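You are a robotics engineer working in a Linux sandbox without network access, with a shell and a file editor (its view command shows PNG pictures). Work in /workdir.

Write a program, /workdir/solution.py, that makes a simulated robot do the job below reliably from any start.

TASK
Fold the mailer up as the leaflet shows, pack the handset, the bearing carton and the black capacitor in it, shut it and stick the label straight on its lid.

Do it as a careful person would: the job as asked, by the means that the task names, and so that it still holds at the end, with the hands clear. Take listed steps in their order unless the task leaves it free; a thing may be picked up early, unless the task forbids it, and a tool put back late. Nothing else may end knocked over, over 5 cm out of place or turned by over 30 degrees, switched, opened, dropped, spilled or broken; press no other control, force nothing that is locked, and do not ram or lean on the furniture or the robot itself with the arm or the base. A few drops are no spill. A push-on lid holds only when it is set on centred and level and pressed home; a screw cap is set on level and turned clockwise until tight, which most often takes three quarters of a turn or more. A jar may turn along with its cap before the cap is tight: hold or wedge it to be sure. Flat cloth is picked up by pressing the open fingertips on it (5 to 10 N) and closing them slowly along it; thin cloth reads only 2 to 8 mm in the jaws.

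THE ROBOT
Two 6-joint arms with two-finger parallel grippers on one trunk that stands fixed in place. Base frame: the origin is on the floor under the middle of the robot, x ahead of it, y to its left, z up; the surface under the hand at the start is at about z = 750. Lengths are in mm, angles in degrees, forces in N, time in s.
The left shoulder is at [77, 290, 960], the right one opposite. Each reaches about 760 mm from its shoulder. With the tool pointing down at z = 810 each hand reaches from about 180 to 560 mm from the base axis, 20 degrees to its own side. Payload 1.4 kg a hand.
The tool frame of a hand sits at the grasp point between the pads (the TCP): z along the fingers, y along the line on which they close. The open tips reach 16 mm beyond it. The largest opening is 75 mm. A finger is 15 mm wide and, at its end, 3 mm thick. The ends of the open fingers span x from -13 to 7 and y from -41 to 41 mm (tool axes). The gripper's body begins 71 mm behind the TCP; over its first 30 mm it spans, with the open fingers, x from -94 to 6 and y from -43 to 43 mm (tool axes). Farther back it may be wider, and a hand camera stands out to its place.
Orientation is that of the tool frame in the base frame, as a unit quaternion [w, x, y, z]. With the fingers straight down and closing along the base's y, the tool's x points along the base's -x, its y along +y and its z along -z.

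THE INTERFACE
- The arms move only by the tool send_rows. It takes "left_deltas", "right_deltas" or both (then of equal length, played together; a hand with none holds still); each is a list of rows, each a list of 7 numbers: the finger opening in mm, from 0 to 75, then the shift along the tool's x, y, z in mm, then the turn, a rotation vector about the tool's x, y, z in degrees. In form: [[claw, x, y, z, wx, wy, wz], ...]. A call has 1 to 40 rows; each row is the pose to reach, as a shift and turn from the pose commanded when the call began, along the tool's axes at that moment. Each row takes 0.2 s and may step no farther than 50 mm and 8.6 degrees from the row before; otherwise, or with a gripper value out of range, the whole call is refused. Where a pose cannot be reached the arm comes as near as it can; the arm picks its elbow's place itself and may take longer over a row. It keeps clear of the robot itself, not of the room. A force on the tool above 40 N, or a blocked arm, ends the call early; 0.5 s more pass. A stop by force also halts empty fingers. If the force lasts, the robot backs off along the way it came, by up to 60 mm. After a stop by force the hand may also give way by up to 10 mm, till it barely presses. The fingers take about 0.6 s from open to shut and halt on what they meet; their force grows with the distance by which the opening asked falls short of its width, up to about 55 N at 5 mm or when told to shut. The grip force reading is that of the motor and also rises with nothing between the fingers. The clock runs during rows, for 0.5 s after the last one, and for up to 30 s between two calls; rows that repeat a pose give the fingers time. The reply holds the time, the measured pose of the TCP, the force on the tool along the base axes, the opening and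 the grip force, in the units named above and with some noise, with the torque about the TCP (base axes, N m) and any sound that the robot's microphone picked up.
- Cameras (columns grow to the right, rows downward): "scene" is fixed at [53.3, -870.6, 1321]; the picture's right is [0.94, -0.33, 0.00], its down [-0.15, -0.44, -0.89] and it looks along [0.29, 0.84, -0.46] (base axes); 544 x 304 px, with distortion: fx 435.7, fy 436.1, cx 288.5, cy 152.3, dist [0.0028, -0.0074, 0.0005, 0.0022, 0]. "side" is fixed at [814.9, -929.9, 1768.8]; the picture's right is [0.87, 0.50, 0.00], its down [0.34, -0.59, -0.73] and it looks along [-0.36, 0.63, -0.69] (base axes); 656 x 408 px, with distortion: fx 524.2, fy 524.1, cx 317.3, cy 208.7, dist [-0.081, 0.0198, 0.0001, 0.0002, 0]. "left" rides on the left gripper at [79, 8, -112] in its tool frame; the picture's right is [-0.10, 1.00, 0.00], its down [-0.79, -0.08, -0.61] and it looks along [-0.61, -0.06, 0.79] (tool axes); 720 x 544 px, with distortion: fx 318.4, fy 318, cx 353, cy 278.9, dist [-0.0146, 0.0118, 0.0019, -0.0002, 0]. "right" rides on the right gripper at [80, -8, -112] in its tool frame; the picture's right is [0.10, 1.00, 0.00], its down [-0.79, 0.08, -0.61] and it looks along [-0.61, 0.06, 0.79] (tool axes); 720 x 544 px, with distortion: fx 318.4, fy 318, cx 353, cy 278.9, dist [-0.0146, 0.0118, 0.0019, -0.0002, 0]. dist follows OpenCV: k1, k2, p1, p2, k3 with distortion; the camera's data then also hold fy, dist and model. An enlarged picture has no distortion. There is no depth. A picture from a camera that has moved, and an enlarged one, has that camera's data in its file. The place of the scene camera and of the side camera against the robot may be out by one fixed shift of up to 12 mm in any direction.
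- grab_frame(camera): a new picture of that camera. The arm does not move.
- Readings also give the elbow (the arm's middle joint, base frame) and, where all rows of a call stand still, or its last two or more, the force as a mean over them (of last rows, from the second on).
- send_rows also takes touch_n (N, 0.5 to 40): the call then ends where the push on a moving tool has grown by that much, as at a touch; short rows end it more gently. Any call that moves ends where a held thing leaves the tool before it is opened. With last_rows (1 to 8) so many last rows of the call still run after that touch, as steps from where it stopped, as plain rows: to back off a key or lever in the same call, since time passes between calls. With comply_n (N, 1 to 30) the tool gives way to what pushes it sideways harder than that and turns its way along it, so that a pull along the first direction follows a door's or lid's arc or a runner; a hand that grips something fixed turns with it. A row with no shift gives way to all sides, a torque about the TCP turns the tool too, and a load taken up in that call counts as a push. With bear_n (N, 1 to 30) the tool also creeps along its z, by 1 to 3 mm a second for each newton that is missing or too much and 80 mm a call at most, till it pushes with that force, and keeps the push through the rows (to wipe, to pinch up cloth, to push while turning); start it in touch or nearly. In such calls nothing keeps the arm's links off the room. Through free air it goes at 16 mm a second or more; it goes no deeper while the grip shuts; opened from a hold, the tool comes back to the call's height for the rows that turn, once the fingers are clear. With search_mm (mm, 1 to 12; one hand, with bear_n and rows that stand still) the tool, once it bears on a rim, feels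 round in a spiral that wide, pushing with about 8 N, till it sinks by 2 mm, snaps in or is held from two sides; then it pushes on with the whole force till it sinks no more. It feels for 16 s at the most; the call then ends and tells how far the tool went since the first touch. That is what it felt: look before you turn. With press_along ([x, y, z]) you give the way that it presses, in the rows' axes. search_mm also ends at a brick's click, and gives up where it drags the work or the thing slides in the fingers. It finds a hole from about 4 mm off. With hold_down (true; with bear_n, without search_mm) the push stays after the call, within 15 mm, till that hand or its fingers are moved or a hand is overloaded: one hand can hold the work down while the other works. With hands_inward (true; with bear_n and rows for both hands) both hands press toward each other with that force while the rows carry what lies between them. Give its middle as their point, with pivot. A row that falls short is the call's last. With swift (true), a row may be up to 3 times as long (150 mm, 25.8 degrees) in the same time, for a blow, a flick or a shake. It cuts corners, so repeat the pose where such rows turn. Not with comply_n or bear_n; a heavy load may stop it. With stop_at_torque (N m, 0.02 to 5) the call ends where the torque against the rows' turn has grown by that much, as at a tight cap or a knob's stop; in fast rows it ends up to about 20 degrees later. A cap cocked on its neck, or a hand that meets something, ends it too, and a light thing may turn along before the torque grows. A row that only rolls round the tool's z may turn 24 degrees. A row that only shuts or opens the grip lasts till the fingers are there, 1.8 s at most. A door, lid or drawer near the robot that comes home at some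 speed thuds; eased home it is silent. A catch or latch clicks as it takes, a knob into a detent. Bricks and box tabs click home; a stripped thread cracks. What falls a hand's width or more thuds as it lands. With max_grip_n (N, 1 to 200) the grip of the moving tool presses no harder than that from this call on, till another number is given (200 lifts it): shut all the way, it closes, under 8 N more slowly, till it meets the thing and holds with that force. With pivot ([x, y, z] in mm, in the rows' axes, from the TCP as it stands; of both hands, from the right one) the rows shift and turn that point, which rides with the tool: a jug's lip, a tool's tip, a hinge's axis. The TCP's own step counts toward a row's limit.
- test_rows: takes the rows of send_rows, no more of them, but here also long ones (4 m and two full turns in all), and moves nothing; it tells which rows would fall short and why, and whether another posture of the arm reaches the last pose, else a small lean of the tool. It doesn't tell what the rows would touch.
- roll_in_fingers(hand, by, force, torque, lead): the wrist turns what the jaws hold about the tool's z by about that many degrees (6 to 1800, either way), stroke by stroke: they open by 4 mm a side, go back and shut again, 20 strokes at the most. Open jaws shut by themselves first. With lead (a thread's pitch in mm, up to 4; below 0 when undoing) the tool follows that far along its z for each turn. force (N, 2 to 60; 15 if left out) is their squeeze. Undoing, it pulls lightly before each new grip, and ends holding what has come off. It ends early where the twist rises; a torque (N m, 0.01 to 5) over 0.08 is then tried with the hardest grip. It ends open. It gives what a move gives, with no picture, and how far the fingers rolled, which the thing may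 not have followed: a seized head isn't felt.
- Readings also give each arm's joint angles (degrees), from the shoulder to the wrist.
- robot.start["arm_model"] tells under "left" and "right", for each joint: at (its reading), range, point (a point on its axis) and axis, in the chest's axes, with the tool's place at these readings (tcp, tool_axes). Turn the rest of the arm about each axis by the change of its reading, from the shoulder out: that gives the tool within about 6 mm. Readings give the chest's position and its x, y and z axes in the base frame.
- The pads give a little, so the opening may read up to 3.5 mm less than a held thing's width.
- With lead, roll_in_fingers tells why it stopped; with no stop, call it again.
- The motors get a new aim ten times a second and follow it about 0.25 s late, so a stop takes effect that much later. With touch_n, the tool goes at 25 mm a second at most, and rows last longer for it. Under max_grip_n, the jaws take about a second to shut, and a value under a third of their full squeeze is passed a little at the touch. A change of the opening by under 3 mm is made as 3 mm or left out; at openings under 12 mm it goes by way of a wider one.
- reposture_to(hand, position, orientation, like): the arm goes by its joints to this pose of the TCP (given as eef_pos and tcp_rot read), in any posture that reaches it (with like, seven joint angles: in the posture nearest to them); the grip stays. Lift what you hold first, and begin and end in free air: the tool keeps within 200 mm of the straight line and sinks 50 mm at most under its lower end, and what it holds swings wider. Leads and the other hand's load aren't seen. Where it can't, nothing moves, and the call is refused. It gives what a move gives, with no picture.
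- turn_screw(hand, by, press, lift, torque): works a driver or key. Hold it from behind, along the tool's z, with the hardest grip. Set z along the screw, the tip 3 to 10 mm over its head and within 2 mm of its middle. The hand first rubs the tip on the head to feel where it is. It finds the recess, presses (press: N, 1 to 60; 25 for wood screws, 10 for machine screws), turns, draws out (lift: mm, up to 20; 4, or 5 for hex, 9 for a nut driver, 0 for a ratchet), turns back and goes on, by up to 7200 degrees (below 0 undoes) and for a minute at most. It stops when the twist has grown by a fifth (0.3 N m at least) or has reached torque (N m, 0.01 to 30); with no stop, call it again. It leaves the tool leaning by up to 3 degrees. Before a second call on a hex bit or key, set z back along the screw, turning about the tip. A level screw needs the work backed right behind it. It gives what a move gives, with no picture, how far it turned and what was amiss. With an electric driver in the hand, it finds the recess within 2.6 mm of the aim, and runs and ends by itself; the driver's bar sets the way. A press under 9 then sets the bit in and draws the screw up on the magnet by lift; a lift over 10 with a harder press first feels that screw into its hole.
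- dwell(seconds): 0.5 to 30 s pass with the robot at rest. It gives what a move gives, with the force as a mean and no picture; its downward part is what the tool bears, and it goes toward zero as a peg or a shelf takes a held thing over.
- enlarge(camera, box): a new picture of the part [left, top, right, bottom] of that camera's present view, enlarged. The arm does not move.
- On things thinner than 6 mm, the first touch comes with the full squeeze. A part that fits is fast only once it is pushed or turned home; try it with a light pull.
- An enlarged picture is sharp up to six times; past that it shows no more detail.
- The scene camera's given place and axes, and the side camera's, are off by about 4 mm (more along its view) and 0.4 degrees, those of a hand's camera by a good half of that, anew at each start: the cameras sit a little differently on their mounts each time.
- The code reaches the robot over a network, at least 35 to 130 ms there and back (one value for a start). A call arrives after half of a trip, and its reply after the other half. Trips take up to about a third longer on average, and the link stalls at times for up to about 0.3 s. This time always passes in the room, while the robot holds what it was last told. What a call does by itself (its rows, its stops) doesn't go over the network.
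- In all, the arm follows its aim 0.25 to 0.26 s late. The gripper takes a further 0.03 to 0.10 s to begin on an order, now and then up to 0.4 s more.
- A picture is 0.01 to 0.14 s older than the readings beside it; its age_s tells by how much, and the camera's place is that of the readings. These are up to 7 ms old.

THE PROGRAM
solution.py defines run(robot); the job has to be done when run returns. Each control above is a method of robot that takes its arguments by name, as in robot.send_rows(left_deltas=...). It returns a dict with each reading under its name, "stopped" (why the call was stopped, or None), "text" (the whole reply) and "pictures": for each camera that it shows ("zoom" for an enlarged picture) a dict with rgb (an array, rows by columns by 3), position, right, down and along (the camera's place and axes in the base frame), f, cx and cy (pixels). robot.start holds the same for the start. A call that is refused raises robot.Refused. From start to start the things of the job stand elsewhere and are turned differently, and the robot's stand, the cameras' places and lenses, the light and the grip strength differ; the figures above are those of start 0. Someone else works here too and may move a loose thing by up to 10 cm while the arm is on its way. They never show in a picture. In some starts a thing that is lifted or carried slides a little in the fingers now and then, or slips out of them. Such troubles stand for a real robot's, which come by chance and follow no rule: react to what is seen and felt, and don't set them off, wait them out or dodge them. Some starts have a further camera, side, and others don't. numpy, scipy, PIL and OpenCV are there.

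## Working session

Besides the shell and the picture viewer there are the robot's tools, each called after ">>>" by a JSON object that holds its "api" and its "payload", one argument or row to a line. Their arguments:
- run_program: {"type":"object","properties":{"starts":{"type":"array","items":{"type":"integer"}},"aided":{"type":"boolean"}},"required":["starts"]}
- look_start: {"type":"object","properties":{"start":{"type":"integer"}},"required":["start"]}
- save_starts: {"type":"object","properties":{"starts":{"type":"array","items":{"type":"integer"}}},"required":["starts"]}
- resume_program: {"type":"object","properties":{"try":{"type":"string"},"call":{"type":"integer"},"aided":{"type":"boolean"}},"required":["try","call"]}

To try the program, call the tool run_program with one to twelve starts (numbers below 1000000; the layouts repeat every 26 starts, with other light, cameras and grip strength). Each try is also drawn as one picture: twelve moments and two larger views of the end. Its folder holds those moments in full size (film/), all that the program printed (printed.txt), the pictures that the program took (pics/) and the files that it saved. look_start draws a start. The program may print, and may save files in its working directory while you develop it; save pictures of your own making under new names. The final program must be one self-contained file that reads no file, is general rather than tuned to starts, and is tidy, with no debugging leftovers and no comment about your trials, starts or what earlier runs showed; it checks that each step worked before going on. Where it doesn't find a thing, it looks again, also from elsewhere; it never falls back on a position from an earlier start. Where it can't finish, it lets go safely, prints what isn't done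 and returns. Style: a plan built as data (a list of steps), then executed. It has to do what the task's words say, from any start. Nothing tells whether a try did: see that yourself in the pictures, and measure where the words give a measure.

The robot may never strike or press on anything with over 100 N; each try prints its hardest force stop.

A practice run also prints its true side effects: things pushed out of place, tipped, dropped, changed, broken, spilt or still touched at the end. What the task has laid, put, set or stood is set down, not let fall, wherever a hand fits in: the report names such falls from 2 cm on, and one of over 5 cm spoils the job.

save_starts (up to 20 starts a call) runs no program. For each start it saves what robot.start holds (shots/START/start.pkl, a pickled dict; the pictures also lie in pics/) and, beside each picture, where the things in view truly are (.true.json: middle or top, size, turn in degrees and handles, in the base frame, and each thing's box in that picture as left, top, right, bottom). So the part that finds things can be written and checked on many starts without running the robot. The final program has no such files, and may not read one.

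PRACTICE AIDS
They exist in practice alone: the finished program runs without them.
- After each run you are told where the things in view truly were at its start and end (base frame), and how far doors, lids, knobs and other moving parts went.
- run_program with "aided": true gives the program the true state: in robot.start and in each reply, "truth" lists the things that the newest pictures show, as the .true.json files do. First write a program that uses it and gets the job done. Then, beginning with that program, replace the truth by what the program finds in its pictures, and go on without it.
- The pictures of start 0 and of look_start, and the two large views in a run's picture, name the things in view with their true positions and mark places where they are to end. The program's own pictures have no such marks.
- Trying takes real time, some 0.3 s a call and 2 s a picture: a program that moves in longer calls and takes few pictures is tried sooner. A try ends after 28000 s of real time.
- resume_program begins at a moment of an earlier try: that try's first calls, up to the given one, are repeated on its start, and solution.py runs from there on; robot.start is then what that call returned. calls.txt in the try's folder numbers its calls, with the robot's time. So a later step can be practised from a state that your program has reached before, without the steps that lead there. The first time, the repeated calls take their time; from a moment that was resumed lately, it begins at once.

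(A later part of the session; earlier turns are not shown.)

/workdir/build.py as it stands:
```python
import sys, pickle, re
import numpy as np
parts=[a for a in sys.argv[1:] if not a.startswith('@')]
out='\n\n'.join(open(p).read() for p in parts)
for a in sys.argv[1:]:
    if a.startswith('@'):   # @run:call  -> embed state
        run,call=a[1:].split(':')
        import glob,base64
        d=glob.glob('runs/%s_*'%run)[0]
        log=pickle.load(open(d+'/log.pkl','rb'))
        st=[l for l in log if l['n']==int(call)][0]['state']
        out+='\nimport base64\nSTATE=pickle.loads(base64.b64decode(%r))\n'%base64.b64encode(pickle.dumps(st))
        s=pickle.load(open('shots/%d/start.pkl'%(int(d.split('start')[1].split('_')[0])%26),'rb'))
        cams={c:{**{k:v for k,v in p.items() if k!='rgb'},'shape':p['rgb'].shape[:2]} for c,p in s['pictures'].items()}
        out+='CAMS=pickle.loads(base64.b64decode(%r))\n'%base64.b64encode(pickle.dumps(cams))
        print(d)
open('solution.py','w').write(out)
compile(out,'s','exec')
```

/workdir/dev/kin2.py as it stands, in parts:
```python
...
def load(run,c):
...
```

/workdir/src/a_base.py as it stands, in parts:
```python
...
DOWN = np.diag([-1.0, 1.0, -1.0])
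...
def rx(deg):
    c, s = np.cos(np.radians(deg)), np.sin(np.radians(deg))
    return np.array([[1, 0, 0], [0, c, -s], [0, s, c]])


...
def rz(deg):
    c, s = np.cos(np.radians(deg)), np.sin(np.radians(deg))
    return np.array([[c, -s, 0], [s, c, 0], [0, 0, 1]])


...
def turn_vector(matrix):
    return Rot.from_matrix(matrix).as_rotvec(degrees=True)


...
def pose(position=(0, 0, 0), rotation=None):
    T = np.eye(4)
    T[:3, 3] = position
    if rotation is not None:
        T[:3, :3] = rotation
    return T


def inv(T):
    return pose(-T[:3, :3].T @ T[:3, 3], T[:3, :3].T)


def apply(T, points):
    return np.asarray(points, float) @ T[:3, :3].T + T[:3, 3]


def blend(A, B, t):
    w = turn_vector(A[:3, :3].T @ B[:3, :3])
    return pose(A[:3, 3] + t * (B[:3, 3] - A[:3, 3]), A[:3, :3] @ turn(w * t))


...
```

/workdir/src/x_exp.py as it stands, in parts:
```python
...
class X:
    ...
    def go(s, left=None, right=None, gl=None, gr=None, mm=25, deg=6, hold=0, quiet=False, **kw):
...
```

View /workdir/dev/m.png

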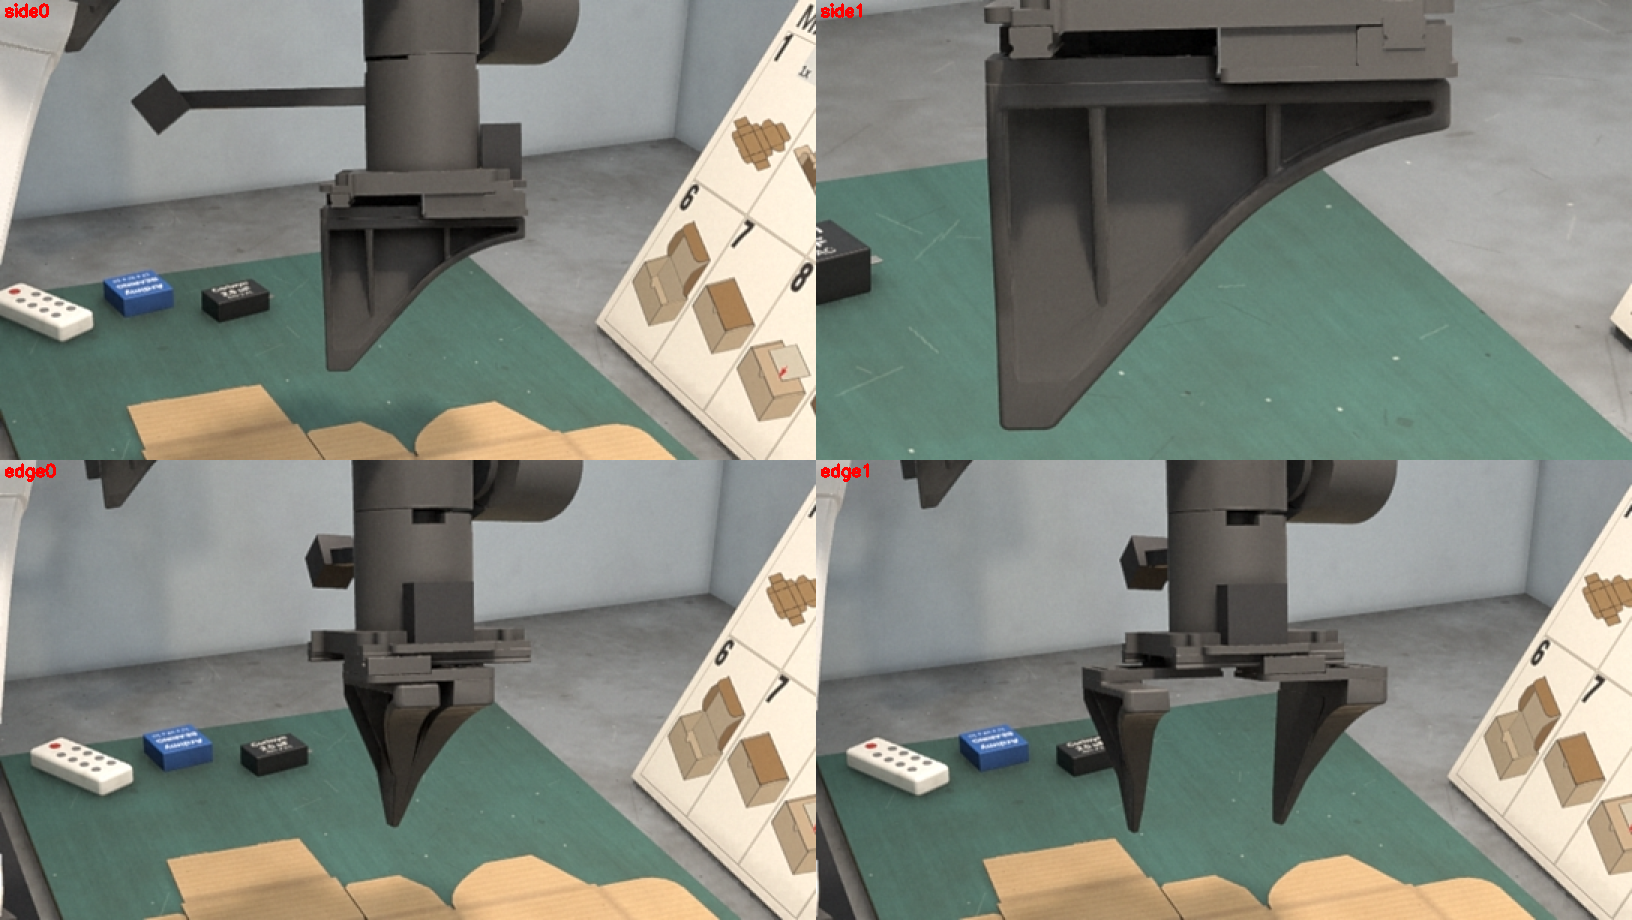

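View /workdir/dev/n.png

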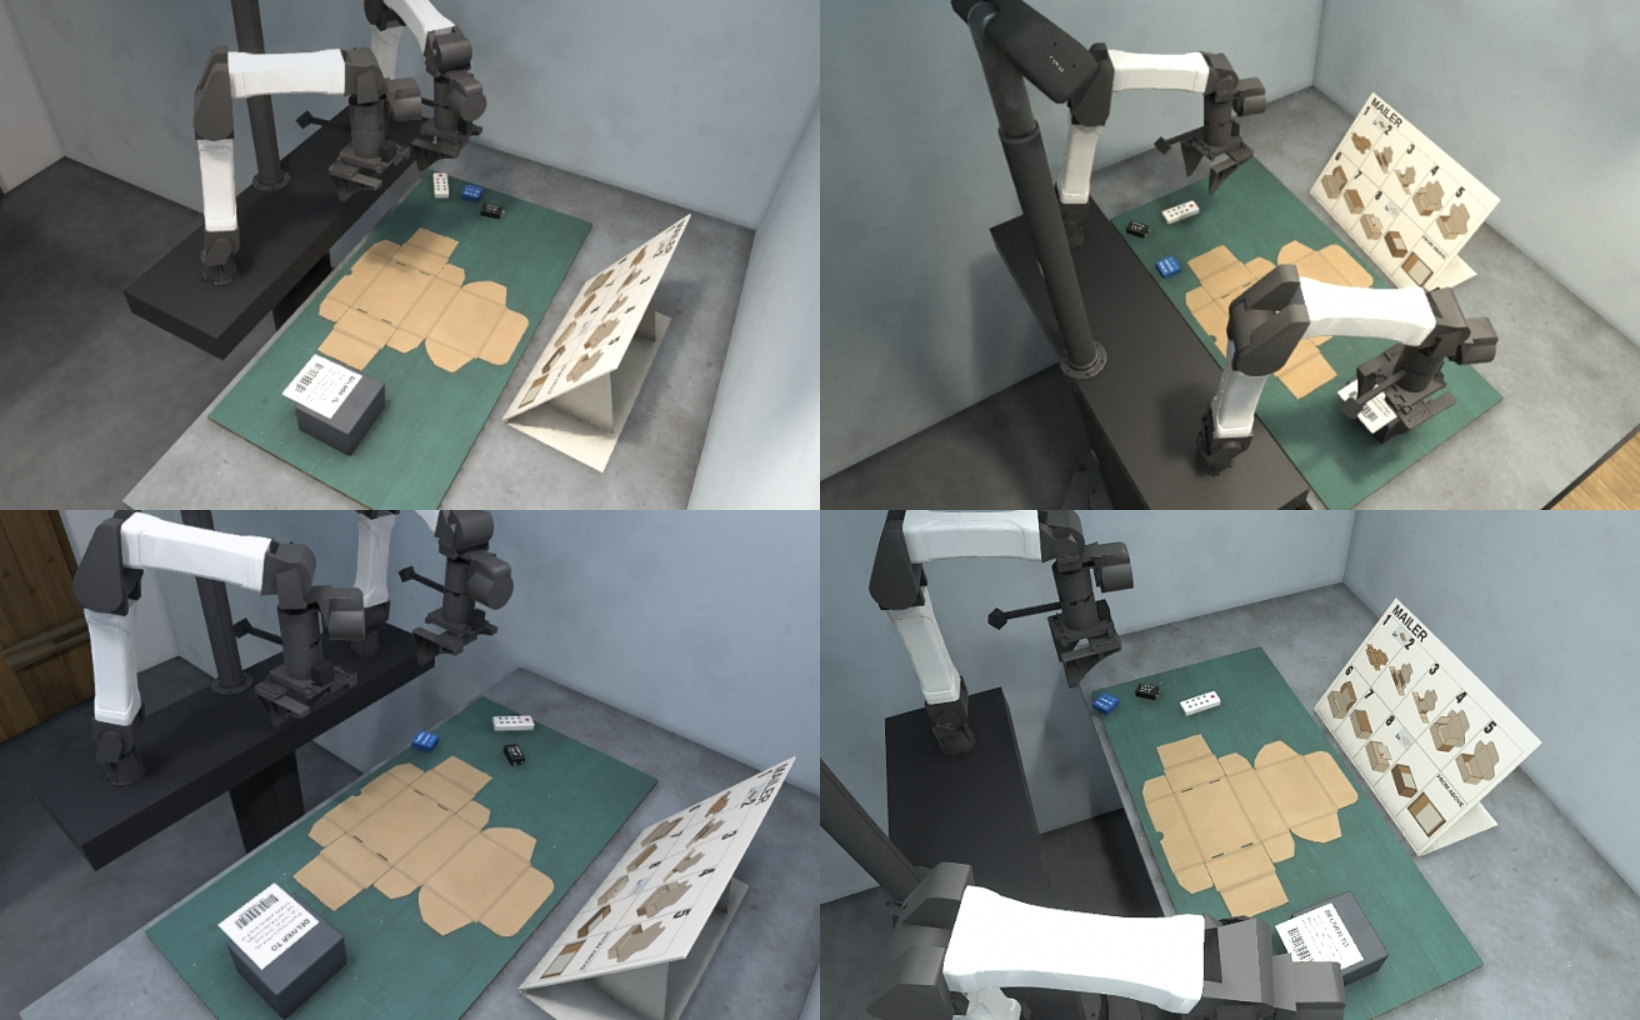

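```bash
cd /workdir; cat dev/geo.py; cat dev/pnp.py; cat dev/kin2.py; python3 - <<'E'
import json,numpy as np,cv2
def ray(s,u,v):
    c=json.load(open('shots/%d/pics/000_side.json'%s))
    K=np.array([[c['f'],0,c['cx']],[0,c['fy'],c['cy']],[0,0,1]]); p=cv2.undistortPoints(np.array([[[u,v]]],float),K,np.array(c['dist']))[0,0]
    return np.array(c['position']),p[0]*np.array(c['right'])+p[1]*np.array(c['down'])+np.array(c['along'])
def atz(s,u,v,z):
    o,d=ray(s,u,v); return (o+d*(z-o[2])/d[2]).round()
k=1.25
print(atz(0,124/k,291/k,893),atz(0,222/k,338/k,893),[atz(0,222/k,360/k,z) for z in (840,850,860)])
print(atz(4,90/k,(842-510)/k,893),[atz(4,96/k,(872-510)/k,z) for z in (840,850,860)])
print(atz(9,(1002-820)/k,(687-510)/k,893),atz(9,(885-820)/k,(718-510)/k,893))
E
```

```text
import json, glob, numpy as np, collections
D=collections.defaultdict(list)
for s in range(26):
    T={}
    for f in glob.glob(f'shots/{s}/pics/*.true.json'):
        for t in json.load(open(f))['things']: T[t['name']]=t
    m=T['mailer']; a=np.radians(m['yaw']+90); R=np.array([[np.cos(a),-np.sin(a),0],[np.sin(a),np.cos(a),0],[0,0,1]]); c=np.array(m['centre'])
    for n,t in T.items():
        if n.startswith('mailer ') and 'pivot' in t:
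            D[n].append(np.r_[R.T@(np.array(t['centre'])-c),R.T@(np.array(t['pivot'])-c),R.T@(np.array(t['handles'][0])-c) if 'handles' in t else [0,0,0], R.T@np.array(t['axis']), t['shut_open']])
        elif n in('mailer leaflet','packing board','label feeder'):
            l=np.array(T['label']['centre']); D[n].append(np.r_[np.array(t['centre'])-l,t['size'],t['yaw']])
np.set_printoptions(precision=1,suppress=True,linewidth=200)
for n,v in sorted(D.items()): print(n,len(v),np.mean(v,0))
print(np.array(D['mailer leaflet']))
import pickle,sys
exec(open('src/a_base.py').read()); exec(open('src/b_model.py').read())
from scipy.optimize import least_squares
from scipy.ndimage import map_coordinates
np.set_printoptions(precision=2,suppress=True,linewidth=200)
def samples(step=6):
    P=[];N=[]
    for n,(par,pt,ax,o) in PANELS.items():
        for a,b in zip(o,np.roll(o,-1,0)):
            L=np.linalg.norm(b-a); k=int(L/step)
            if k<1: continue
            t=(b-a)/L; nr=np.array([-t[1],t[0]])
            if inside(o,((a+b)/2+nr*.3)[None])[0]: nr=-nr
            for f in (np.arange(k)+.5)/k: P.append(a+f*(b-a)); N.append(nr)
    P=np.array(P);N=np.array(N); ok=np.ones(len(P),bool)
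    for n,(par,pt,ax,o) in PANELS.items():
        for d in (1,3,5): ok&=~inside(o,P+N*d)
    return P[ok],N[ok]
SP,SN=samples()
def campose(p): return pose(p['position'],Rot.from_matrix(np.array([p['right'],p['down'],p['along']]).T).as_matrix())
def proj(p,C,X):
    d=apply(inv(C),X); z=np.maximum(d[:,2],1); x=d[:,0]/z; y=d[:,1]/z
    k=p.get('dist',[0]*5); r2=x*x+y*y; g=1+k[0]*r2+k[1]*r2*r2
    xd=x*g+2*k[2]*x*y+k[3]*(r2+2*x*x); yd=y*g+k[2]*(r2+2*y*y)+2*k[3]*x*y
    return np.stack([p['f']*xd+p['cx'],p.get('fy',p['f'])*yd+p['cy']],-1)
def fit(p,M,out=None):
    im=cv2.GaussianBlur(p['rgb'].astype(np.float32),(0,0),0.8); F=im[...,0]-0.8*im[...,1]
    green=(im[...,1]-im[...,0])/(im.sum(2)+20)
    C=campose(p); X=apply(M,np.c_[SP,SP[:,0]*0+.8]); Xn=apply(M,np.c_[SP+SN,SP[:,0]*0+.8])
    for R in (30,20,12,8,5,4):
        uv=proj(p,C,X); t=proj(p,C,apply(M,np.c_[SP+SN[:,::-1]*[1,-1],SP[:,0]*0+.8]))-uv; n=t[:,::-1]*[1,-1]; n/=np.linalg.norm(n,axis=1)[:,None]+1e-9
        n*=np.sign(((proj(p,C,Xn)-uv)*n).sum(1))[:,None]
        s=np.arange(-R,R+.1,.5); Q=uv[:,None]+s[None,:,None]*n[:,None]
        v=map_coordinates(F,[Q[...,1],Q[...,0]],order=1,cval=np.nan); g=v[:,:-2]-v[:,2:]
        g=np.nan_to_num(g,nan=-9); j=g.argmax(1); i=np.arange(len(j)); jj=np.clip(j,1,g.shape[1]-2)
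        off=s[jj+1]+.25*(g[i,jj-1]-g[i,jj+1])/np.minimum(g[i,jj-1]-2*g[i,jj]+g[i,jj+1],-1e-3)
        E=uv+off[:,None]*n; o=E+4*n
        ok=(g.max(1)>6)&(map_coordinates(green,[o[:,1],o[:,0]],order=1)>0.03)&(j==jj)&(apply(inv(C),X)[:,2]>30)
        f=lambda d:((proj(p,C@pose(d[:3],turn(d[3:])),X[ok])-E[ok])*n[ok]).sum(1)
        r=least_squares(f,np.zeros(6),loss='cauchy',f_scale=R/6); C=C@pose(r.x[:3],turn(r.x[3:]))
    if out:
        v=p['rgb'][:,:,::-1].copy()
        for u,k in zip(proj(p,C,X),ok):
            if abs(u).max()<2000: cv2.circle(v,tuple(int(round(a)) for a in u),1,(0,0,255) if k else (255,0,0),-1)
        cv2.imwrite(out,v)
    return C,ok.sum(),np.median(abs(r.fun))
if __name__=='__main__':
  M=pose((337,-90,762.8))
  for n in ['v%d'%i for i in range(10)]+['f3','f0']:
    p=pickle.load(open('runs/006_start0/%s.pkl'%n,'rb')); h=p['cam']
    C,k,res=fit(p,M,'runs/006_start0/%s_fit.png'%n); T=read_pose(p['reading'],h); Tt=C@inv(campose(p))@T
    q=read_joints(p['reading'],h)
    print(n,k,'%.2f'%res,'dp',Tt[:3,3]-T[:3,3],'dw',turn_vector(Tt[:3,:3]@T[:3,:3].T),'q',q,'dq',inverse(h,Tt)-q)
exec(open('dev/pnp.py').read().split("if __name__")[0])
import os
def load(run,c):
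    f='runs/%s/cal.pkl'%run
    if os.path.exists(f): return pickle.load(open(f,'rb'))
    M=pose((*c,762.8)); D={}
    log=pickle.load(open('runs/%s/log.pkl'%run,'rb'))
    for h in HANDS:
        D[h]=[]
        for i in range(26):
            p=pickle.load(open('runs/%s/%s%02d.pkl'%(run,h,i),'rb'))
            C,k,res=fit(p,M); T=read_pose(p['reading'],h)
            if k>70 and res<.35: D[h].append((read_joints(p['reading'],h),inv(T)@campose(p),C,T,i))
    pickle.dump(D,open(f,'wb')); return D
def lever(h,q):
    F=link_frames(h,q); out=[]
    com=[apply(F[1],(0,0,132)),apply(F[2],(125,0,55)),apply(F[3],(0,0,-40)),apply(F[4],(0,0,-20)),apply(F[5],(-40,0,-100))]; m=[1.47,.98,.47,.4,.7]
    ax=[None,F[1][:3,1],F[2][:3,1],F[3][:3,1],F[4][:3,0]*SIGN[h],F[4][:3,2]*SIGN[h]]; o=[None,F[1],F[2],F[3],F[4],F[4]]
    return np.array([0]+[sum(np.cross(com[j]-o[i][:3,3],(0,0,-9.81e-3*m[j]))@ax[i] for j in range(i-1,5)) for i in range(1,6)])
if __name__=='__main__':
 for run,c in (('007_start0',(337,-90)),('007_start4',(437,10))):
  DD=load(run,c)
  for h in HANDS:
    D=DD[h]; K=D[0][1]; print(run,h,len(D),'K',np.mean([d[1][:3,3] for d in D],0),np.std([d[1][:3,3] for d in D],0),'fk-read',np.mean([forward(h,d[0])[:3,3]-d[3][:3,3] for d in D],0),np.std([forward(h,d[0])[:3,3]-d[3][:3,3] for d in D],0))
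    L=[lever(h,d[0]) for d in D]
    for use in ((0,0,0),(1,0,0),(1,1,0),(1,1,1)):
        def res(x,show=False):
            r=[]
            for (q,_,C,T,i),l in zip(D,L):
                Cm=pose(use[0]*x[12:15])@forward(h,q+x[:6]+use[1]*x[15:21]*l+use[2]*x[21:27]*np.tanh(l/.1))@K@pose(x[6:9],turn(x[9:12]))
                r.append(np.r_[Cm[:3,3]-C[:3,3],turn_vector(Cm[:3,:3]@C[:3,:3].T)*4])
            if show: return np.array(r)
            return np.r_[np.ravel(r),x[:6]/10,x[6:9]/5,x[9:12]/.6,x[12:15]/30,x[15:]/2]
        s=least_squares(res,np.zeros(27),loss='soft_l1'); print(use,s.x[:15+6*use[1]+6*use[2]],'rms',res(s.x,1).std(0))
[ -52. -448.  893.] [ 186. -443.  893.] [array([ 182., -453.,  840.]), array([ 189., -458.,  850.]), array([ 196., -463.,  860.])]
[ 214. -430.  893.] [array([ 220., -443.,  840.]), array([ 231., -445.,  850.]), array([ 241., -446.,  860.])]
[178. 396. 893.] [-55. 399. 893.]
```

```bash
cd /workdir; cat > exp/e13.py <<'E'
import re
def run(robot):
    x=X(robot)
    x.go(left=pose((300,330,1000),DOWN),right=pose((300,-100,1000),DOWN),gr=0)
    def test(tag,T0,T1,n=36):
        Ts=[blend(x.cmd['right'],T0,k/4) for k in (1,2,3,4)]+[blend(T0,T1,(k+1)/n) for k in range(n)]
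        D=[inv(x.cmd['right'])@T for T in Ts]
        r=robot.test_rows(right_deltas=[[0.,*map(float,d[:3,3]),*map(float,turn_vector(d[:3,:3]))] for d in D])
        m=re.search(r'\(row (\d+): ([^;]*); ([^;]*);',r['text'])
        if not m: print(tag,'ok',T1[:3,3]); return
        T=Ts[int(m.group(1))-1]
        print(tag,T[:3,3],'cam',apply(T,(80,-8,-112)),'wr',apply(T,(-44,0,-166)),m.group(2)[-14:],m.group(3)[:16])
    for z in (700,740,770,800,830,860):
        test('def40',pose((340,-30,z),rx(40)@DOWN),pose((160,-30,z),rx(40)@DOWN))
    for z in (700,750,800,850,880,910):
        R=rx(40)@rz(170)@DOWN; test('rev40',pose((340,-30,z),R),pose((160,-30,z),R))
    for z in (750,800,850,880,910):
        R=rx(20)@rz(90)@DOWN; test('r90',pose((300,-30,z),R),pose((120,-30,z),R))
    for y in (-30,-150):
        R=rx(20)@rz(90)@DOWN; test('down',pose((150,y,1000),R),pose((150,y,820),R))
    for y in (-380,-420,-460,-500):
        R=rz(-90)@DOWN; test('end',pose((300,y,800),R),pose((120,y,800),R))
E
python3 build.py src/a_base.py src/x_exp.py exp/e13.py; python3 - <<'E'
import json,numpy as np,cv2
def ray(s,u,v):
    c=json.load(open('shots/%d/pics/000_side.json'%s))
    K=np.array([[c['f'],0,c['cx']],[0,c['fy'],c['cy']],[0,0,1]]); p=cv2.undistortPoints(np.array([[[u,v]]],float),K,np.array(c['dist']))[0,0]
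    return np.array(c['position']),p[0]*np.array(c['right'])+p[1]*np.array(c['down'])+np.array(c['along'])
def atz(s,u,v,z):
    o,d=ray(s,u,v); return (o+d*(z-o[2])/d[2]).round()
k=1.25
for z in (860,893,920): print(atz(0,219/k,274/k,z),atz(0,222/k,338/k,z),atz(9,(1002-820)/k,(687-510)/k,z),atz(4,90/k,(842-510)/k,z),atz(3,(990-820)/k,229/k,z))
E
```

```text
[  47. -299.  860.] [ 162. -424.  860.] [174. 436. 860.] [ 177. -425.  860.] [-82. 427. 860.]
[  75. -322.  893.] [ 186. -443.  893.] [178. 396. 893.] [ 214. -430.  893.] [-85. 392. 893.]
[  98. -341.  920.] [ 205. -458.  920.] [181. 363. 920.] [ 245. -434.  920.] [-88. 363. 920.]
```

>>> {"api": "run_program", "payload": {
  "starts": [0],
  "aided": true
}}

```text
start 0: the program ran to its end; ended at 4 s after 25 calls; force stops 0; side effects: none; picture: runs/024_start0/film.png
truly, at the start (base frame, mm): mailer middle [337.0, -90.0, 763.0], turned -90.0 degrees; handset middle [257.0, 289.0, 770.0], turned 30.0 degrees; mailer inside top [341.0, -90.0, 764.0], turned -90.0 degrees; bearing carton middle [340.0, 298.0, 770.0], turned -171.0 degrees; black capacitor middle [414.0, 258.0, 771.0], turned 12.0 degrees; label middle [377.0, -410.0, 837.0], turned -90.0 degrees; mailer left inner wall middle [337.0, 93.0, 763.0], turned to -0.0 degrees (shut 90.0, open 0.0); mailer left wall top middle [337.0, 60.0, 763.0], turned to -0.0 degrees (shut 90.0, open 0.0); mailer left outer wall middle [337.0, 27.0, 763.0], turned to 0.0 degrees (shut 90.0, open 0.0); mailer left front ear middle [252.0, 18.0, 763.0], turned to -0.0 degrees (shut 90.0, open 0.0); mailer front wall middle [250.0, -90.0, 763.0], turned to 0.0 degrees (shut 90.0, open 0.0); mailer left back ear middle [422.0, 18.0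, 763.0], turned to 0.0 degrees (shut 90.0, open 0.0); mailer right front ear middle [252.0, -198.0, 763.0], turned to -0.0 degrees (shut 90.0, open 0.0); mailer right outer wall middle [337.0, -207.0, 763.0], turned to 0.0 degrees (shut 90.0, open 0.0); mailer right wall top middle [337.0, -240.0, 763.0], turned to -0.0 degrees (shut 90.0, open 0.0); mailer back wall middle [424.0, -90.0, 763.0], turned to -0.0 degrees (shut 90.0, open 0.0)
truly, at the end (base frame, mm): mailer middle [337.0, -90.0, 763.0], turned -90.0 degrees; handset middle [257.0, 289.0, 770.0], turned 30.0 degrees; mailer inside top [341.0, -90.0, 764.0], turned -90.0 degrees; bearing carton middle [340.0, 298.0, 770.0], turned -171.0 degrees; black capacitor middle [414.0, 258.0, 771.0], turned 12.0 degrees; label middle [377.0, -410.0, 837.0], turned -90.0 degrees; mailer front wall middle [250.0, -90.0, 763.0], turned to 0.0 degrees (shut 90.0, open 0.0); mailer right front ear middle [252.0, -198.0, 763.0], turned to -0.0 degrees (shut 90.0, open 0.0); mailer right outer wall middle [337.0, -207.0, 763.0], turned to 0.0 degrees (shut 90.0, open 0.0); mailer left front ear middle [252.0, 18.0, 763.0], turned to -0.0 degrees (shut 90.0, open 0.0); mailer left outer wall middle [337.0, 27.0, 763.0], turned to 0.0 degrees (shut 90.0, open 0.0); mailer back wall middle [424.0, -90.0, 763.0], turned to -0.0 degrees (shut 90.0, open 0.0); packing board middle [419.0, -90.0, 756.0], turned -90.0 degrees; mailer right wall top middle [337.0, -240.0, 763.0], turned to -0.0 degrees (shut 90.0, open 0.0); mailer left wall top middle [337.0, 60.0, 763.0], turned to -0.0 degrees (shut 90.0, open 0.0); mailer right back ear middle [422.0, -198.0, 763.0], turned to 0.0 degrees (shut 90.0, open 0.0)
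truly, parts that move: mailer left inner wall turns from 90 (shut) to 0 (open) degrees: -0 at the start, -0 to -0 on the way, -0 at the end; mailer left wall top turns from 90 (shut) to 0 (open) degrees: -0 at the start, -0 to -0 on the way, -0 at the end; mailer left outer wall turns from 90 (shut) to 0 (open) degrees: 0 at the start, 0 to 0 on the way, 0 at the end; mailer left front ear turns from 90 (shut) to 0 (open) degrees: -0 at the start, -0 to -0 on the way, -0 at the end; mailer front wall turns from 90 (shut) to 0 (open) degrees: 0 at the start, 0 to 0 on the way, 0 at the end; mailer left back ear turns from 90 (shut) to 0 (open) degrees: 0 at the start, 0 to 0 on the way, 0 at the end; mailer right front ear turns from 90 (shut) to 0 (open) degrees: -0 at the start, -0 to -0 on the way, -0 at the end; mailer right outer wall turns from 90 (shut) to 0 (open) degrees: 0 at the start, 0 to 0 on the way, 0 at the end
2 t2 l [299.9 330.2 997.2] err [-0.1  0.2 -2.8] [0.5 0.3 0.2] F [ 1.9 -1.8  0.3] w 75.1
2 t2 r [ 295.5 -100.9 1000.8] err [-4.5 -0.9  0.8] [-0.2  0.5 -0.1] F [-2.6 -1.  -1.9] w 0.0
def40 [260. -30. 700.] cam [ 180.  -108.1  780.7] wr [ 304.  -136.7  827.2] e robot's body short by 6.0 mm 
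def40 [260. -30. 740.] cam [ 180.  -108.1  820.7] wr [ 304.  -136.7  867.2] e robot's body short by 7.0 mm 
def40 [260. -30. 770.] cam [ 180.  -108.1  850.7] wr [ 304.  -136.7  897.2] e robot's body short by 5.0 mm 
def40 [165. -30. 800.] cam [  85.  -108.1  880.7] wr [ 209.  -136.7  927.2] e robot's body short by 6.0 mm 
def40 [165. -30. 830.] cam [  85.  -108.1  910.7] wr [ 209.  -136.7  957.2] e robot's body short by 6.0 mm 
def40 [165. -30. 860.] cam [  85.  -108.1  940.7] wr [ 209.  -136.7  987.2] e robot's body short by 6.0 mm 
rev40 [340. -30. 700.] cam [ 420.2 -106.6  781.9] wr [ 296.7 -130.8  832.1]  the shoulder) short by 13.0 mm
rev40 [340. -30. 750.] cam [ 420.2 -106.6  831.9] wr [ 296.7 -130.8  882.1]  the shoulder) short by 11.0 mm
rev40 [340. -30. 800.] cam [ 420.2 -106.6  881.9] wr [ 296.7 -130.8  932.1]  the shoulder) short by 9.0 mm 
rev40 [340. -30. 850.] cam [ 420.2 -106.6  931.9] wr [ 296.7 -130.8  982.1]  the shoulder) short by 7.0 mm 
rev40 [340. -30. 880.] cam [ 420.2 -106.6  961.9] wr [ 296.7 -130.8 1012.1]  the shoulder) short by 6.0 mm 
rev40 [340. -30. 910.] cam [ 420.2 -106.6  991.9] wr [ 296.7 -130.8 1042.1]  the shoulder) short by 5.0 mm 
r90 [200. -30. 750.] cam [ 208.  -143.5  827.9] wr [200.  -45.4 921. ] e robot's body short by 8.0 mm 
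r90 [195. -30. 800.] cam [ 203.  -143.5  877.9] wr [195.  -45.4 971. ] e robot's body short by 4.0 mm 
r90 [165. -30. 850.] cam [ 173.  -143.5  927.9] wr [ 165.   -45.4 1021. ] e robot's body short by 5.0 mm 
r90 ok [120. -30. 880.]
r90 ok [120. -30. 910.]
down [150. -30. 870.] cam [ 158.  -143.5  947.9] wr [ 150.   -45.4 1041. ] e robot's body short by 8.0 mm 
down [ 150. -150.  870.] cam [ 158.  -263.5  947.9] wr [ 150.  -165.4 1041. ] e robot's body short by 7.0 mm 
end [ 185. -380.  800.] cam [ 177. -300.  912.] wr [ 185. -424.  966.] e robot's body short by 3.0 mm 
end [ 185. -420.  800.] cam [ 177. -340.  912.] wr [ 185. -464.  966.] e robot's body short by 3.0 mm 
end ok [ 120. -460.  800.]
end ok [ 120. -500.  800.]
```

```bash
cd /workdir; cat runs/024_start0/printed.txt | head -12
```

```text
2 t2 l [299.9 330.2 997.2] err [-0.1  0.2 -2.8] [0.5 0.3 0.2] F [ 1.9 -1.8  0.3] w 75.1
2 t2 r [ 295.5 -100.9 1000.8] err [-4.5 -0.9  0.8] [-0.2  0.5 -0.1] F [-2.6 -1.  -1.9] w 0.0
def40 [260. -30. 700.] cam [ 180.  -108.1  780.7] wr [ 304.  -136.7  827.2] e robot's body short by 6.0 mm 
def40 [260. -30. 740.] cam [ 180.  -108.1  820.7] wr [ 304.  -136.7  867.2] e robot's body short by 7.0 mm 
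def40 [260. -30. 770.] cam [ 180.  -108.1  850.7] wr [ 304.  -136.7  897.2] e robot's body short by 5.0 mm 
def40 [165. -30. 800.] cam [  85.  -108.1  880.7] wr [ 209.  -136.7  927.2] e robot's body short by 6.0 mm 
def40 [165. -30. 830.] cam [  85.  -108.1  910.7] wr [ 209.  -136.7  957.2] e robot's body short by 6.0 mm 
def40 [165. -30. 860.] cam [  85.  -108.1  940.7] wr [ 209.  -136.7  987.2] e robot's body short by 6.0 mm 
rev40 [340. -30. 700.] cam [ 420.2 -106.6  781.9] wr [ 296.7 -130.8  832.1]  the shoulder) short by 13.0 mm
rev40 [340. -30. 750.] cam [ 420.2 -106.6  831.9] wr [ 296.7 -130.8  882.1]  the shoulder) short by 11.0 mm
rev40 [340. -30. 800.] cam [ 420.2 -106.6  881.9] wr [ 296.7 -130.8  932.1]  the shoulder) short by 9.0 mm 
rev40 [340. -30. 850.] cam [ 420.2 -106.6  931.9] wr [ 296.7 -130.8  982.1]  the shoulder) short by 7.0 mm 
```

```bash
cd /workdir
for i in 5 6 7 8; do echo "== e$i"; cat exp/e$i.py; done; for r in 009 010 011; do echo == $r; grep -v "^ *$" runs/${r}_start0/printed.txt | cut -c1-150 | tail -42; done
```

```text
== e5
def run(robot):
    x=X(robot)
    Rr=rx(30)@DOWN
    tgo(x,right=at((345,-205,800),Rr),gr=0)
    tgo(x,right=at((345,-205,738),Rr),mm=10)
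    R=ry(-6)@rz(-90)@DOWN; tip=(-1,-38,16)
    def arc(a,r): return at((281-r*np.cos(np.radians(a)),-45,763+r*np.sin(np.radians(a))),R,tip)
    tgo(x,left=at((209,-45,800),R,tip),tip=tip)
    tgo(x,left=at((209,-45,753),R,tip),mm=10,tip=tip)
    tgo(x,left=at((231,-45,753),R,tip),mm=4,tip=tip)
    tgo(x,left=[arc(a,48) for a in range(0,41,5)],mm=4,tip=tip)
    x.zoom('side',(290,-90,780),150,'a%d'%x.n); x.angles()
    prev=40
    for A in (60,90,120,150):
        tgo(x,left=[arc(a,48) for a in range(prev,A+1,5)],mm=6,tip=tip)
        x.zoom('side',(290,-90,780),150,'a%d'%x.n); x.angles()
        prev=A-50
        tgo(x,left=[arc(a,48) for a in range(A,prev-1,-10)],mm=10,tip=tip)
        x.zoom('side',(290,-90,780),150,'a%d'%x.n); x.angles()
    tgo(x,left=[arc(a,48) for a in range(prev,20,-10)],mm=10,tip=tip)
    x.zoom('side',(290,-90,780),150,'a%d'%x.n); x.angles()
    x.note(robot.dwell(seconds=20),'dwell')
    x.zoom('side',(290,-90,780),150,'a%d'%x.n); x.angles()
== e6
def run(robot):
    x=X(robot); M=pose((337,-90,763))
    Rr=rx(15)@DOWN
    tgo(x,right=at((330,-205,800),Rr),gr=0)
    tgo(x,right=at((330,-205,728),Rr),mm=10)
    for R,tip,g,push,mm in [(ry(-3)@rz(-90)@DOWN,(-1,-38,16),75,25,12),(ry(8)@rz(-90)@DOWN,(-1,3,16),0,25,12),(ry(-10)@rz(-90)@DOWN,(-1,-38,16),75,32,12),(ry(0)@rz(-90)@DOWN,(-1,3,16),0,35,6)]:
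        def arc(a,r): return M@at((-56-r*np.cos(np.radians(a)),45,r*np.sin(np.radians(a))),R,tip)
        tgo(x,left=M@at((-128,45,40),R,tip),tip=tip,gl=g)
        tgo(x,left=M@at((-128,45,-10),R,tip),mm=10,tip=tip)
        tgo(x,left=M@at((-118+push,45,-10),R,tip),mm=5,tip=tip)
        tgo(x,left=M@at((-118+push+3,45,28),R,tip),mm=mm,tip=tip)
        x.zoom('side',(290,-90,780),150,'a%d'%x.n); x.angles(); M=Mpose(x)
        if truth(x,'mailer front wall')['now']>10: break
== e7
def run(robot):
    CAL0.update(CAL4)
    x=X(robot)
    Rr=rx(25)@DOWN; Rl=rx(-25)@DOWN
    tgo(x,right=at((440,-110,800),Rr),left=at((440,130,800),Rl),gr=0,gl=0)
    tgo(x,right=at((440,-110,750),Rr),left=at((440,130,750),Rl),mm=10)
    tgo(x,right=at((385,-110,750),Rr),left=at((385,130,750),Rl),mm=10)
    tgo(x,right=at((385,-110,740),Rr),left=at((385,130,850),Rl),mm=15)
    x.zoom('side',(350,10,780),170,'a%d'%x.n); x.angles(); M=Mpose(x)
    R=ry(-30)@rz(-90)@DOWN; tip=(-1,3,16)
    def arc(a,r): return M@at((-56-r*np.cos(np.radians(a)),30,r*np.sin(np.radians(a))),ry(-30+min(a,90)/3)@rz(-90)@DOWN,tip)
    tgo(x,left=M@at((-140,30,60),R,tip),tip=tip)
    tgo(x,left=M@at((-135,30,-12),R,tip),mm=10,tip=tip)
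    tgo(x,left=M@at((-105,30,-12),R,tip),mm=10,tip=tip)
    tgo(x,left=[arc(a,45) for a in range(0,31,5)],mm=6,tip=tip)
    x.zoom('side',(350,10,780),170,'a%d'%x.n); x.angles()
    prev=30
    for A in (60,90,120,150):
        tgo(x,left=[arc(a,45) for a in range(prev,A+1,10)],mm=10,tip=tip)
        x.zoom('side',(350,10,780),170,'a%d'%x.n); x.angles()
        prev=max(A-70,10)
        tgo(x,left=[arc(a,45) for a in range(A,prev-1,-10)],mm=10,tip=tip)
        x.zoom('side',(350,10,780),170,'a%d'%x.n); x.angles()
    tgo(x,left=[arc(a,45) for a in range(prev,20,-10)],mm=10,tip=tip)
    x.zoom('side',(350,10,780),170,'a%d'%x.n); x.angles()
    x.note(robot.dwell(seconds=20),'dwell')
    x.zoom('side',(350,10,780),170,'a%d'%x.n); x.angles()
== e8
def run(robot):
    CAL0.update(CAL4)
    x=X(robot)
    Rr=rx(30)@DOWN
    T=lambda **k: qgo(x,**k)
    T(right=at((505,-175,800),DOWN),left=at((505,195,800),DOWN),gr=0,gl=0)
    T(right=at((505,-175,755),DOWN),left=at((505,195,755),DOWN),mm=10)
    tgo(x,right=at((420,-175,755),DOWN),left=at((420,195,755),DOWN),mm=10)
    T(right=at((440,-175,820),DOWN),left=at((440,195,820),DOWN),mm=15)
    x.zoom('side',(350,10,780),170,'a%d'%x.n); x.angles(); M=Mpose(x)
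    T(right=[M@at((-20,-60,30),Rr),M@at((-20,-60,-25),Rr)],mm=15)
    R=ry(-30)@rz(-90)@DOWN; tip=(-1,3,16)
    def arc(a,r): return M@at((-56-r*np.cos(np.radians(a)),65,r*np.sin(np.radians(a))),ry(-30+min(a,90)/3)@rz(-90)@DOWN,tip)
    T(left=M@at((-140,65,60),R,tip),tip=tip)
    T(left=M@at((-135,65,-12),R,tip),mm=10,tip=tip)
    tgo(x,left=M@at((-105,65,-12),R,tip),mm=10,tip=tip)
    tgo(x,left=[arc(a,42) for a in range(0,31,5)],mm=6,tip=tip)
    x.zoom('side',(350,10,780),170,'a%d'%x.n); x.angles()
    if truth(x,'mailer front wall')['now']<8: return
    prev=30
    for A in (60,90,120):
        tgo(x,left=[arc(a,42) for a in range(prev,A+1,10)],mm=10,tip=tip)
        x.zoom('side',(350,10,780),170,'a%d'%x.n); x.angles()
        prev=max(A-70,10)
        T(left=[arc(a,42) for a in range(A,prev-1,-10)],mm=10,tip=tip)
        x.zoom('side',(350,10,780),170,'a%d'%x.n); x.angles()
    T(left=[arc(a,42) for a in range(prev,20,-10)],mm=10,tip=tip)
    x.zoom('side',(350,10,780),170,'a%d'%x.n); x.angles()
    x.note(robot.dwell(seconds=20),'dwell')
    x.zoom('side',(350,10,780),170,'a%d'%x.n); x.angles()
== 009
--- z [ 0.  -0.9 -0.4] y [ 0.   0.4 -0.9]
3 l tip [336.2 134.9 802. ] err [-0.8 -0.1  2. ] F [-1.4 -0.7  0.4] w 75.1
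4 l tip [338.5 132.1 756.5] err [ 1.5 -0.9  4.5] F [-0.8  0.2  2.9] w 74.7
5 l tip [344.3 109.6 756.3] err [7.3 9.6 4.3] F [0.1 8.9 4.5] w 74.7
6 l tip [343.8 108.  773.4] err [ 6.8  8.  -6.6] F [ 3.6  2.8 -1.3] w 75.1
     M [338.0, -101.0, 763.0] yaw 0.0 tilt 0, bw 0, fw 0, liw 6, low 2, lwt 6, rbe 0, rfe 0, row 0, rwt 0
8 l tip [334.5 139.2 785.9] err [-2.5 -0.8 -4.1] F [-1.2 -1.3 -1.3] w 75.1
--- z [ 0.  -0.7 -0.7] y [ 0.   0.7 -0.7]
9 l tip [334.9 135.4 796.2] err [-2.1  0.4 -3.8] F [ 0.2  0.7 -0.4] w 75.1
10 l tip [340.4 133.7 756.8] err [3.4 0.7 4.8] F [0.1 1.5 3.2] w 74.7
11 l tip [341.9 109.9 757.1] err [4.9 9.9 5.1] F [-0.2  8.1  6.3] w 75.1
12 l tip [335.7 104.4 773.2] err [-1.3  4.4 -6.8] F [ 0.5 -1.2 -1.1] w 75.1
     M [338.0, -102.0, 763.0] yaw 0.0 tilt 0, bw 0, fw 0, liw 0, low -0, lwt 0, rbe 0, rfe 0, row 0, rwt 0
14 l tip [333.7 141.3 784.4] err [-3.3  1.3 -5.6] F [-0.5 -0.5 -2.2] w 75.1
--- z [ 0.  -0.5 -0.9] y [ 0.   0.9 -0.5]
15 l tip [335.4 136.3 796.5] err [-1.6  1.3 -3.5] F [ 0.4  0.4 -2. ] w 75.1
16 l tip [340. 132. 758.] err [ 3. -1.  6.] F [0.3 0.6 3.9] w 74.7
17 l tip [338.4 109.4 758.1] err [ 1.4 12.4  6.1] F [-2.4  5.5  6.1] w 75.1
18 l tip [334.3 102.3 772.3] err [-2.7  5.3 -7.7] F [-0.4 -0.9 -1.6] w 75.1
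     M [338.0, -102.0, 763.0] yaw 0.0 tilt 0, bw 0, fw 0, lfe 0, liw 0, low -0, lwt 0, rbe 0, rfe 0, row 0
20 l tip [339.1 139.8 787. ] err [ 2.1 -0.2 -3. ] F [ 0.7 -0.4 -0.2] w 75.1
--- z [ 0.  -0.1 -1. ] y [ 0.   1.  -0.1]
21 l tip [336.6 135.4 800.8] err [-0.4  0.4  0.8] F [-3.6  1.8  1.2] w 75.1
22 l tip [340.1 131.1 758.3] err [ 3.1 -1.9  6.3] F [-0.5  0.6  6.6] w 74.7
23 l tip [335.9 111.2 758.7] err [-1.1 14.2  6.7] F [-1.7  3.8  3.1] w 75.1
24 l tip [335.1 109.2 772.7] err [-1.9 12.2 -7.3] F [-0.4  2.1 -2.4] w 75.1
     M [338.0, -102.0, 763.0] yaw 0.0 tilt 0, bw 0, fw 0, lbe 0, lfe 0, liw 2, low 4, lwt 2, rbe 0, row 0
26 l tip [337.  139.9 787.1] err [ 0.  -0.1 -2.9] F [ 3.3 -2.2 -0.7] w 75.1
--- z [ 0.   0.2 -1. ] y [0.  1.  0.2]
27 l tip [335.2 133.9 797.1] err [-1.8 -1.1 -2.9] F [ 1.1 -0.3 -0.6] w 75.1
28 l tip [341.3 129.9 757.5] err [ 4.3 -3.1  5.5] F [ 0.1 -0.6  6.6] w 74.7
29 l tip [338.1 110.8 758.4] err [ 1.1 13.8  6.4] F [-0.6  4.1  3.5] w 74.7
30 l tip [337.1 110.2 772.8] err [ 0.1 13.2 -7.2] F [ 0.6  1.5 -1.8] w 74.7
     M [338.0, -102.0, 763.0] yaw 0.0 tilt 0, bw 0, fw 0, liw 3, low 3, lwt 4, rbe 0, rfe 0, row 0, rwt 0
32 l tip [338.4 141.  786. ] err [ 1.4  1.  -4. ] F [ 2.9 -1.7 -0.6] w 75.1
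--- z [ 0.3 -0.7 -0.7] y [ 0.   0.7 -0.7]
33 l tip [337.8 134.7 799.2] err [ 0.8 -0.3 -0.8] F [ 1.2 -0.4  0.7] w 75.1
34 l tip [340.4 132.1 756.8] err [ 3.4 -0.9  4.8] F [-0.1 -0.7  2.5] w 74.7
35 l tip [350.3 109.9 757.2] err [13.3  9.9  5.2] F [-0.7  7.1  4.8] w 75.1
36 l tip [335.2 102.6 775.1] err [-1.8  2.6 -4.9] F [ 0.2 -0.1 -1.4] w 75.1
     M [339.0, -103.0, 763.0] yaw 0.0 tilt 0, bw 0, fw 0, liw 1, low -0, lwt 0, rbe 0, rfe 0, row 0, rwt -0
38 l tip [339.6 138.9 788.7] err [ 2.6 -1.1 -1.3] F [ 1.6 -0.9 -1.5] w 75.1
== 010
1 r tip [ 340.5 -203.8  800.5] err [-4.5  1.2  0.5] F [-4.1  2.4  0.6] w 0.0
2 r tip [ 345.4 -203.7  761.8] err [ 0.4  1.3 23.8] F [-2.1 -7.8 16.3] w 0.0
3 l tip [207.7 -45.7 802.6] err [-1.3 -0.7  2.6] F [ 0.1 -0.8 -0.6] w 75.1
4 l tip [209.3 -49.5 762.1] err [ 0.3 -4.5  9.1] F [-0.4 -0.2  6.5] w 74.7
5 l tip [220. -47. 762.] err [-11.  -2.   9.] F [-2.5  3.5  4.1] w 75.1
6 l tip [239.7 -43.1 786.4] err [-4.6  1.9 -7.5] F [ 0.7 -2.4 -1.4] w 75.1
     M [340.0, -88.0, 763.0] yaw -1.0 tilt 0, fw 1, lfe 0, low -0, lwt 0, rbe 0, rfe 0, riw -0, row -0, rwt 0
8 l tip [253.6 -44.2 799.7] err [-3.4  0.8 -4.9] F [-0.5 -1.2 -1.6] w 75.1
     M [340.0, -88.0, 763.0] yaw -1.0 tilt 0, fw 1, lfe 0, low -0, lwt 0, rbe 0, rfe 0, riw -0, row -0, rwt 0
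10 l tip [234.9 -45.9 774.1] err [ 1.2 -0.9  2.8] F [ 2.2 -2.   0.9] w 75.1
     M [340.0, -88.0, 763.0] yaw -1.0 tilt 0, fw 1, lfe 0, low -0, lwt 0, rbe 0, rfe 0, riw -0, row -0, rwt 0
12 l tip [278.4 -46.6 812.9] err [-2.6 -1.6  1.9] F [-2.6  3.2 -0.1] w 75.1
     M [340.0, -88.0, 763.0] yaw -1.0 tilt 0, fw 1, lfe 0, low -0, lwt -0, rbe 0, rfe 0, riw -0, row -0, rwt 0
14 l tip [244.3 -43.8 789.3] err [ 0.1  1.2 -4.6] F [ 1.   0.1 -0.6] w 75.1
     M [340.0, -88.0, 763.0] yaw -1.0 tilt 0, fw 1, lfe 0, low -0, lwt -0, rbe 0, rfe 0, riw -0, row -0, rwt 0
16 l tip [303.6 -46.  807.3] err [-1.4 -1.   2.7] F [-3.1  4.8  0.8] w 75.1
     M [340.0, -88.0, 763.0] yaw -1.0 tilt 0, bw 0, fw 1, lfe 0, low -0, rbe 0, rfe 0, riw -0, row -0, rwt 0
18 l tip [265.2 -43.8 803.7] err [ 0.6  1.2 -4.4] F [ 1.2 -2.3  0. ] w 75.1
     M [340.0, -88.0, 763.0] yaw -1.0 tilt 0, fw 1, lfe 0, low -0, lwt -0, rbe 0, rfe 0, riw -0, row -0, rwt 0
20 l tip [319.6 -44.9 790.7] err [-2.9  0.1  3.7] F [-1.6  2.5  0.2] w 75.1
     M [340.0, -87.0, 763.0] yaw -1.0 tilt 0, bw 0, lbe 0, low -0, lwt -0, rbe 0, rfe 0, riw -0, row -0, rwt 0
22 l tip [290.6 -42.7 805.8] err [ 1.3  2.3 -4.5] F [ 1.4 -1.5 -0.4] w 75.1
     M [340.0, -87.0, 763.0] yaw -1.0 tilt 0, fw 1, lfe 0, low -0, lwt -0, rbe 0, rfe 0, riw -0, row -0, rwt 0
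24 l tip [240.2 -43.7 784.3] err [ 0.8  1.3 -2.7] F [ 0.5 -0.4 -0.6] w 75.1
     M [340.0, -87.0, 763.0] yaw -1.0 tilt 0, fw 1, lfe 0, low -0, lwt -0, rbe 0, rfe 0, riw -0, row -0, rwt 0
     M [340.0, -87.0, 763.0] yaw -1.0 tilt 0, fw 1, lfe 0, low -0, lwt -0, rbe 0, rfe 0, riw -0, row -0, rwt 0
== 011
1 r tip [ 329.4 -204.   803.1] err [-0.6  1.   3.1] F [-1.2  1.4  0.7] w 0.0
2 r tip [ 330.9 -204.3  761.3] err [ 0.9  0.7 33.3] F [-2.9 -6.5 24.4] w 0.0
3 l tip [208.3 -46.1 806.3] err [-0.7 -1.1  3.3] F [-2.2  3.4 -0.3] w 75.1
4 l tip [209.5 -49.1 762.2] err [ 0.5 -4.1  9.2] F [ 0.3 -1.1  6.7] w 75.1
5 l tip [220.7 -47.5 763.5] err [-23.3  -2.5  10.5] F [-7.3  1.8  3.9] w 75.1
6 l tip [239.8 -40.2 783.5] err [-7.2  4.8 -7.5] F [-0.1  0.1 -0.7] w 75.1
     M [341.0, -88.0, 763.0] yaw -1.0 tilt 0, fw 0, lfe -0, low -0, lwt 0, rbe 1, rfe 1, riw -0, row 0, rwt 0
8 l tip [216.4 -40.8 798.9] err [ 2.6 -0.  -4.1] F [ 2.6 -2.6 -1.3] w 0.0
9 l tip [217.1 -43.3 762.1] err [ 3.3 -2.5  9.1] F [ 2.3 -1.6  4.3] w 0.0
10 l tip [225.9 -41.9 761.5] err [-22.9  -0.6   8.5] F [-5.7  1.7  2.3] w 0.0
11 l tip [245.3 -38.8 784. ] err [-6.5  2.6 -7. ] F [-2.7  3.4 -0.5] w 0.0
     M [343.0, -87.0, 763.0] yaw -3.0 tilt 0, fw 0, lfe -0, low -0, lwt 0, rbe 1, rfe 1, riw -0, row -0, rwt 0
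13 l tip [217.7 -34.8 799.8] err [ 0.2  0.6 -3.2] F [ 2.2 -0.9  0.3] w 75.1
14 l tip [218.5 -39.2 762.3] err [ 1.  -3.9  9.3] F [-1.4  0.9  5.5] w 74.7
15 l tip [231.9 -35.8 761.6] err [-27.6   1.7   8.6] F [-5.6  1.3  3.6] w 75.1
16 l tip [251.  -33.8 783.8] err [-11.5   3.9  -7.2] F [ 0.6 -0.8 -1.1] w 75.1
     M [348.0, -86.0, 763.0] yaw -4.0 tilt 0, fw 0, lfe -0, low -0, lwt 0, rbe 1, rfe 1, riw -0, row -0, rwt 0
18 l tip [226.4 -32.1 799.5] err [ 2.9  0.1 -3.5] F [ 2.3 -3.8 -0.2] w 0.0
19 l tip [226.2 -35.4 761.9] err [ 2.7 -3.2  8.9] F [ 0.3 -0.7  4.4] w 0.0
20 l tip [239.1 -33.3 761.1] err [-29.3   2.    8.1] F [-6.9  2.7  4. ] w 0.0
21 l tip [265.1 -31.1 784.8] err [-6.2  4.4 -6.2] F [-0.1 -0.4 -1.2] w 0.0
     M [355.0, -84.0, 763.0] yaw -7.0 tilt 0, fw 0, lfe -0, low -0, lwt 0, rbe 1, rfe 1, riw -0, row -0, rwt 0
```

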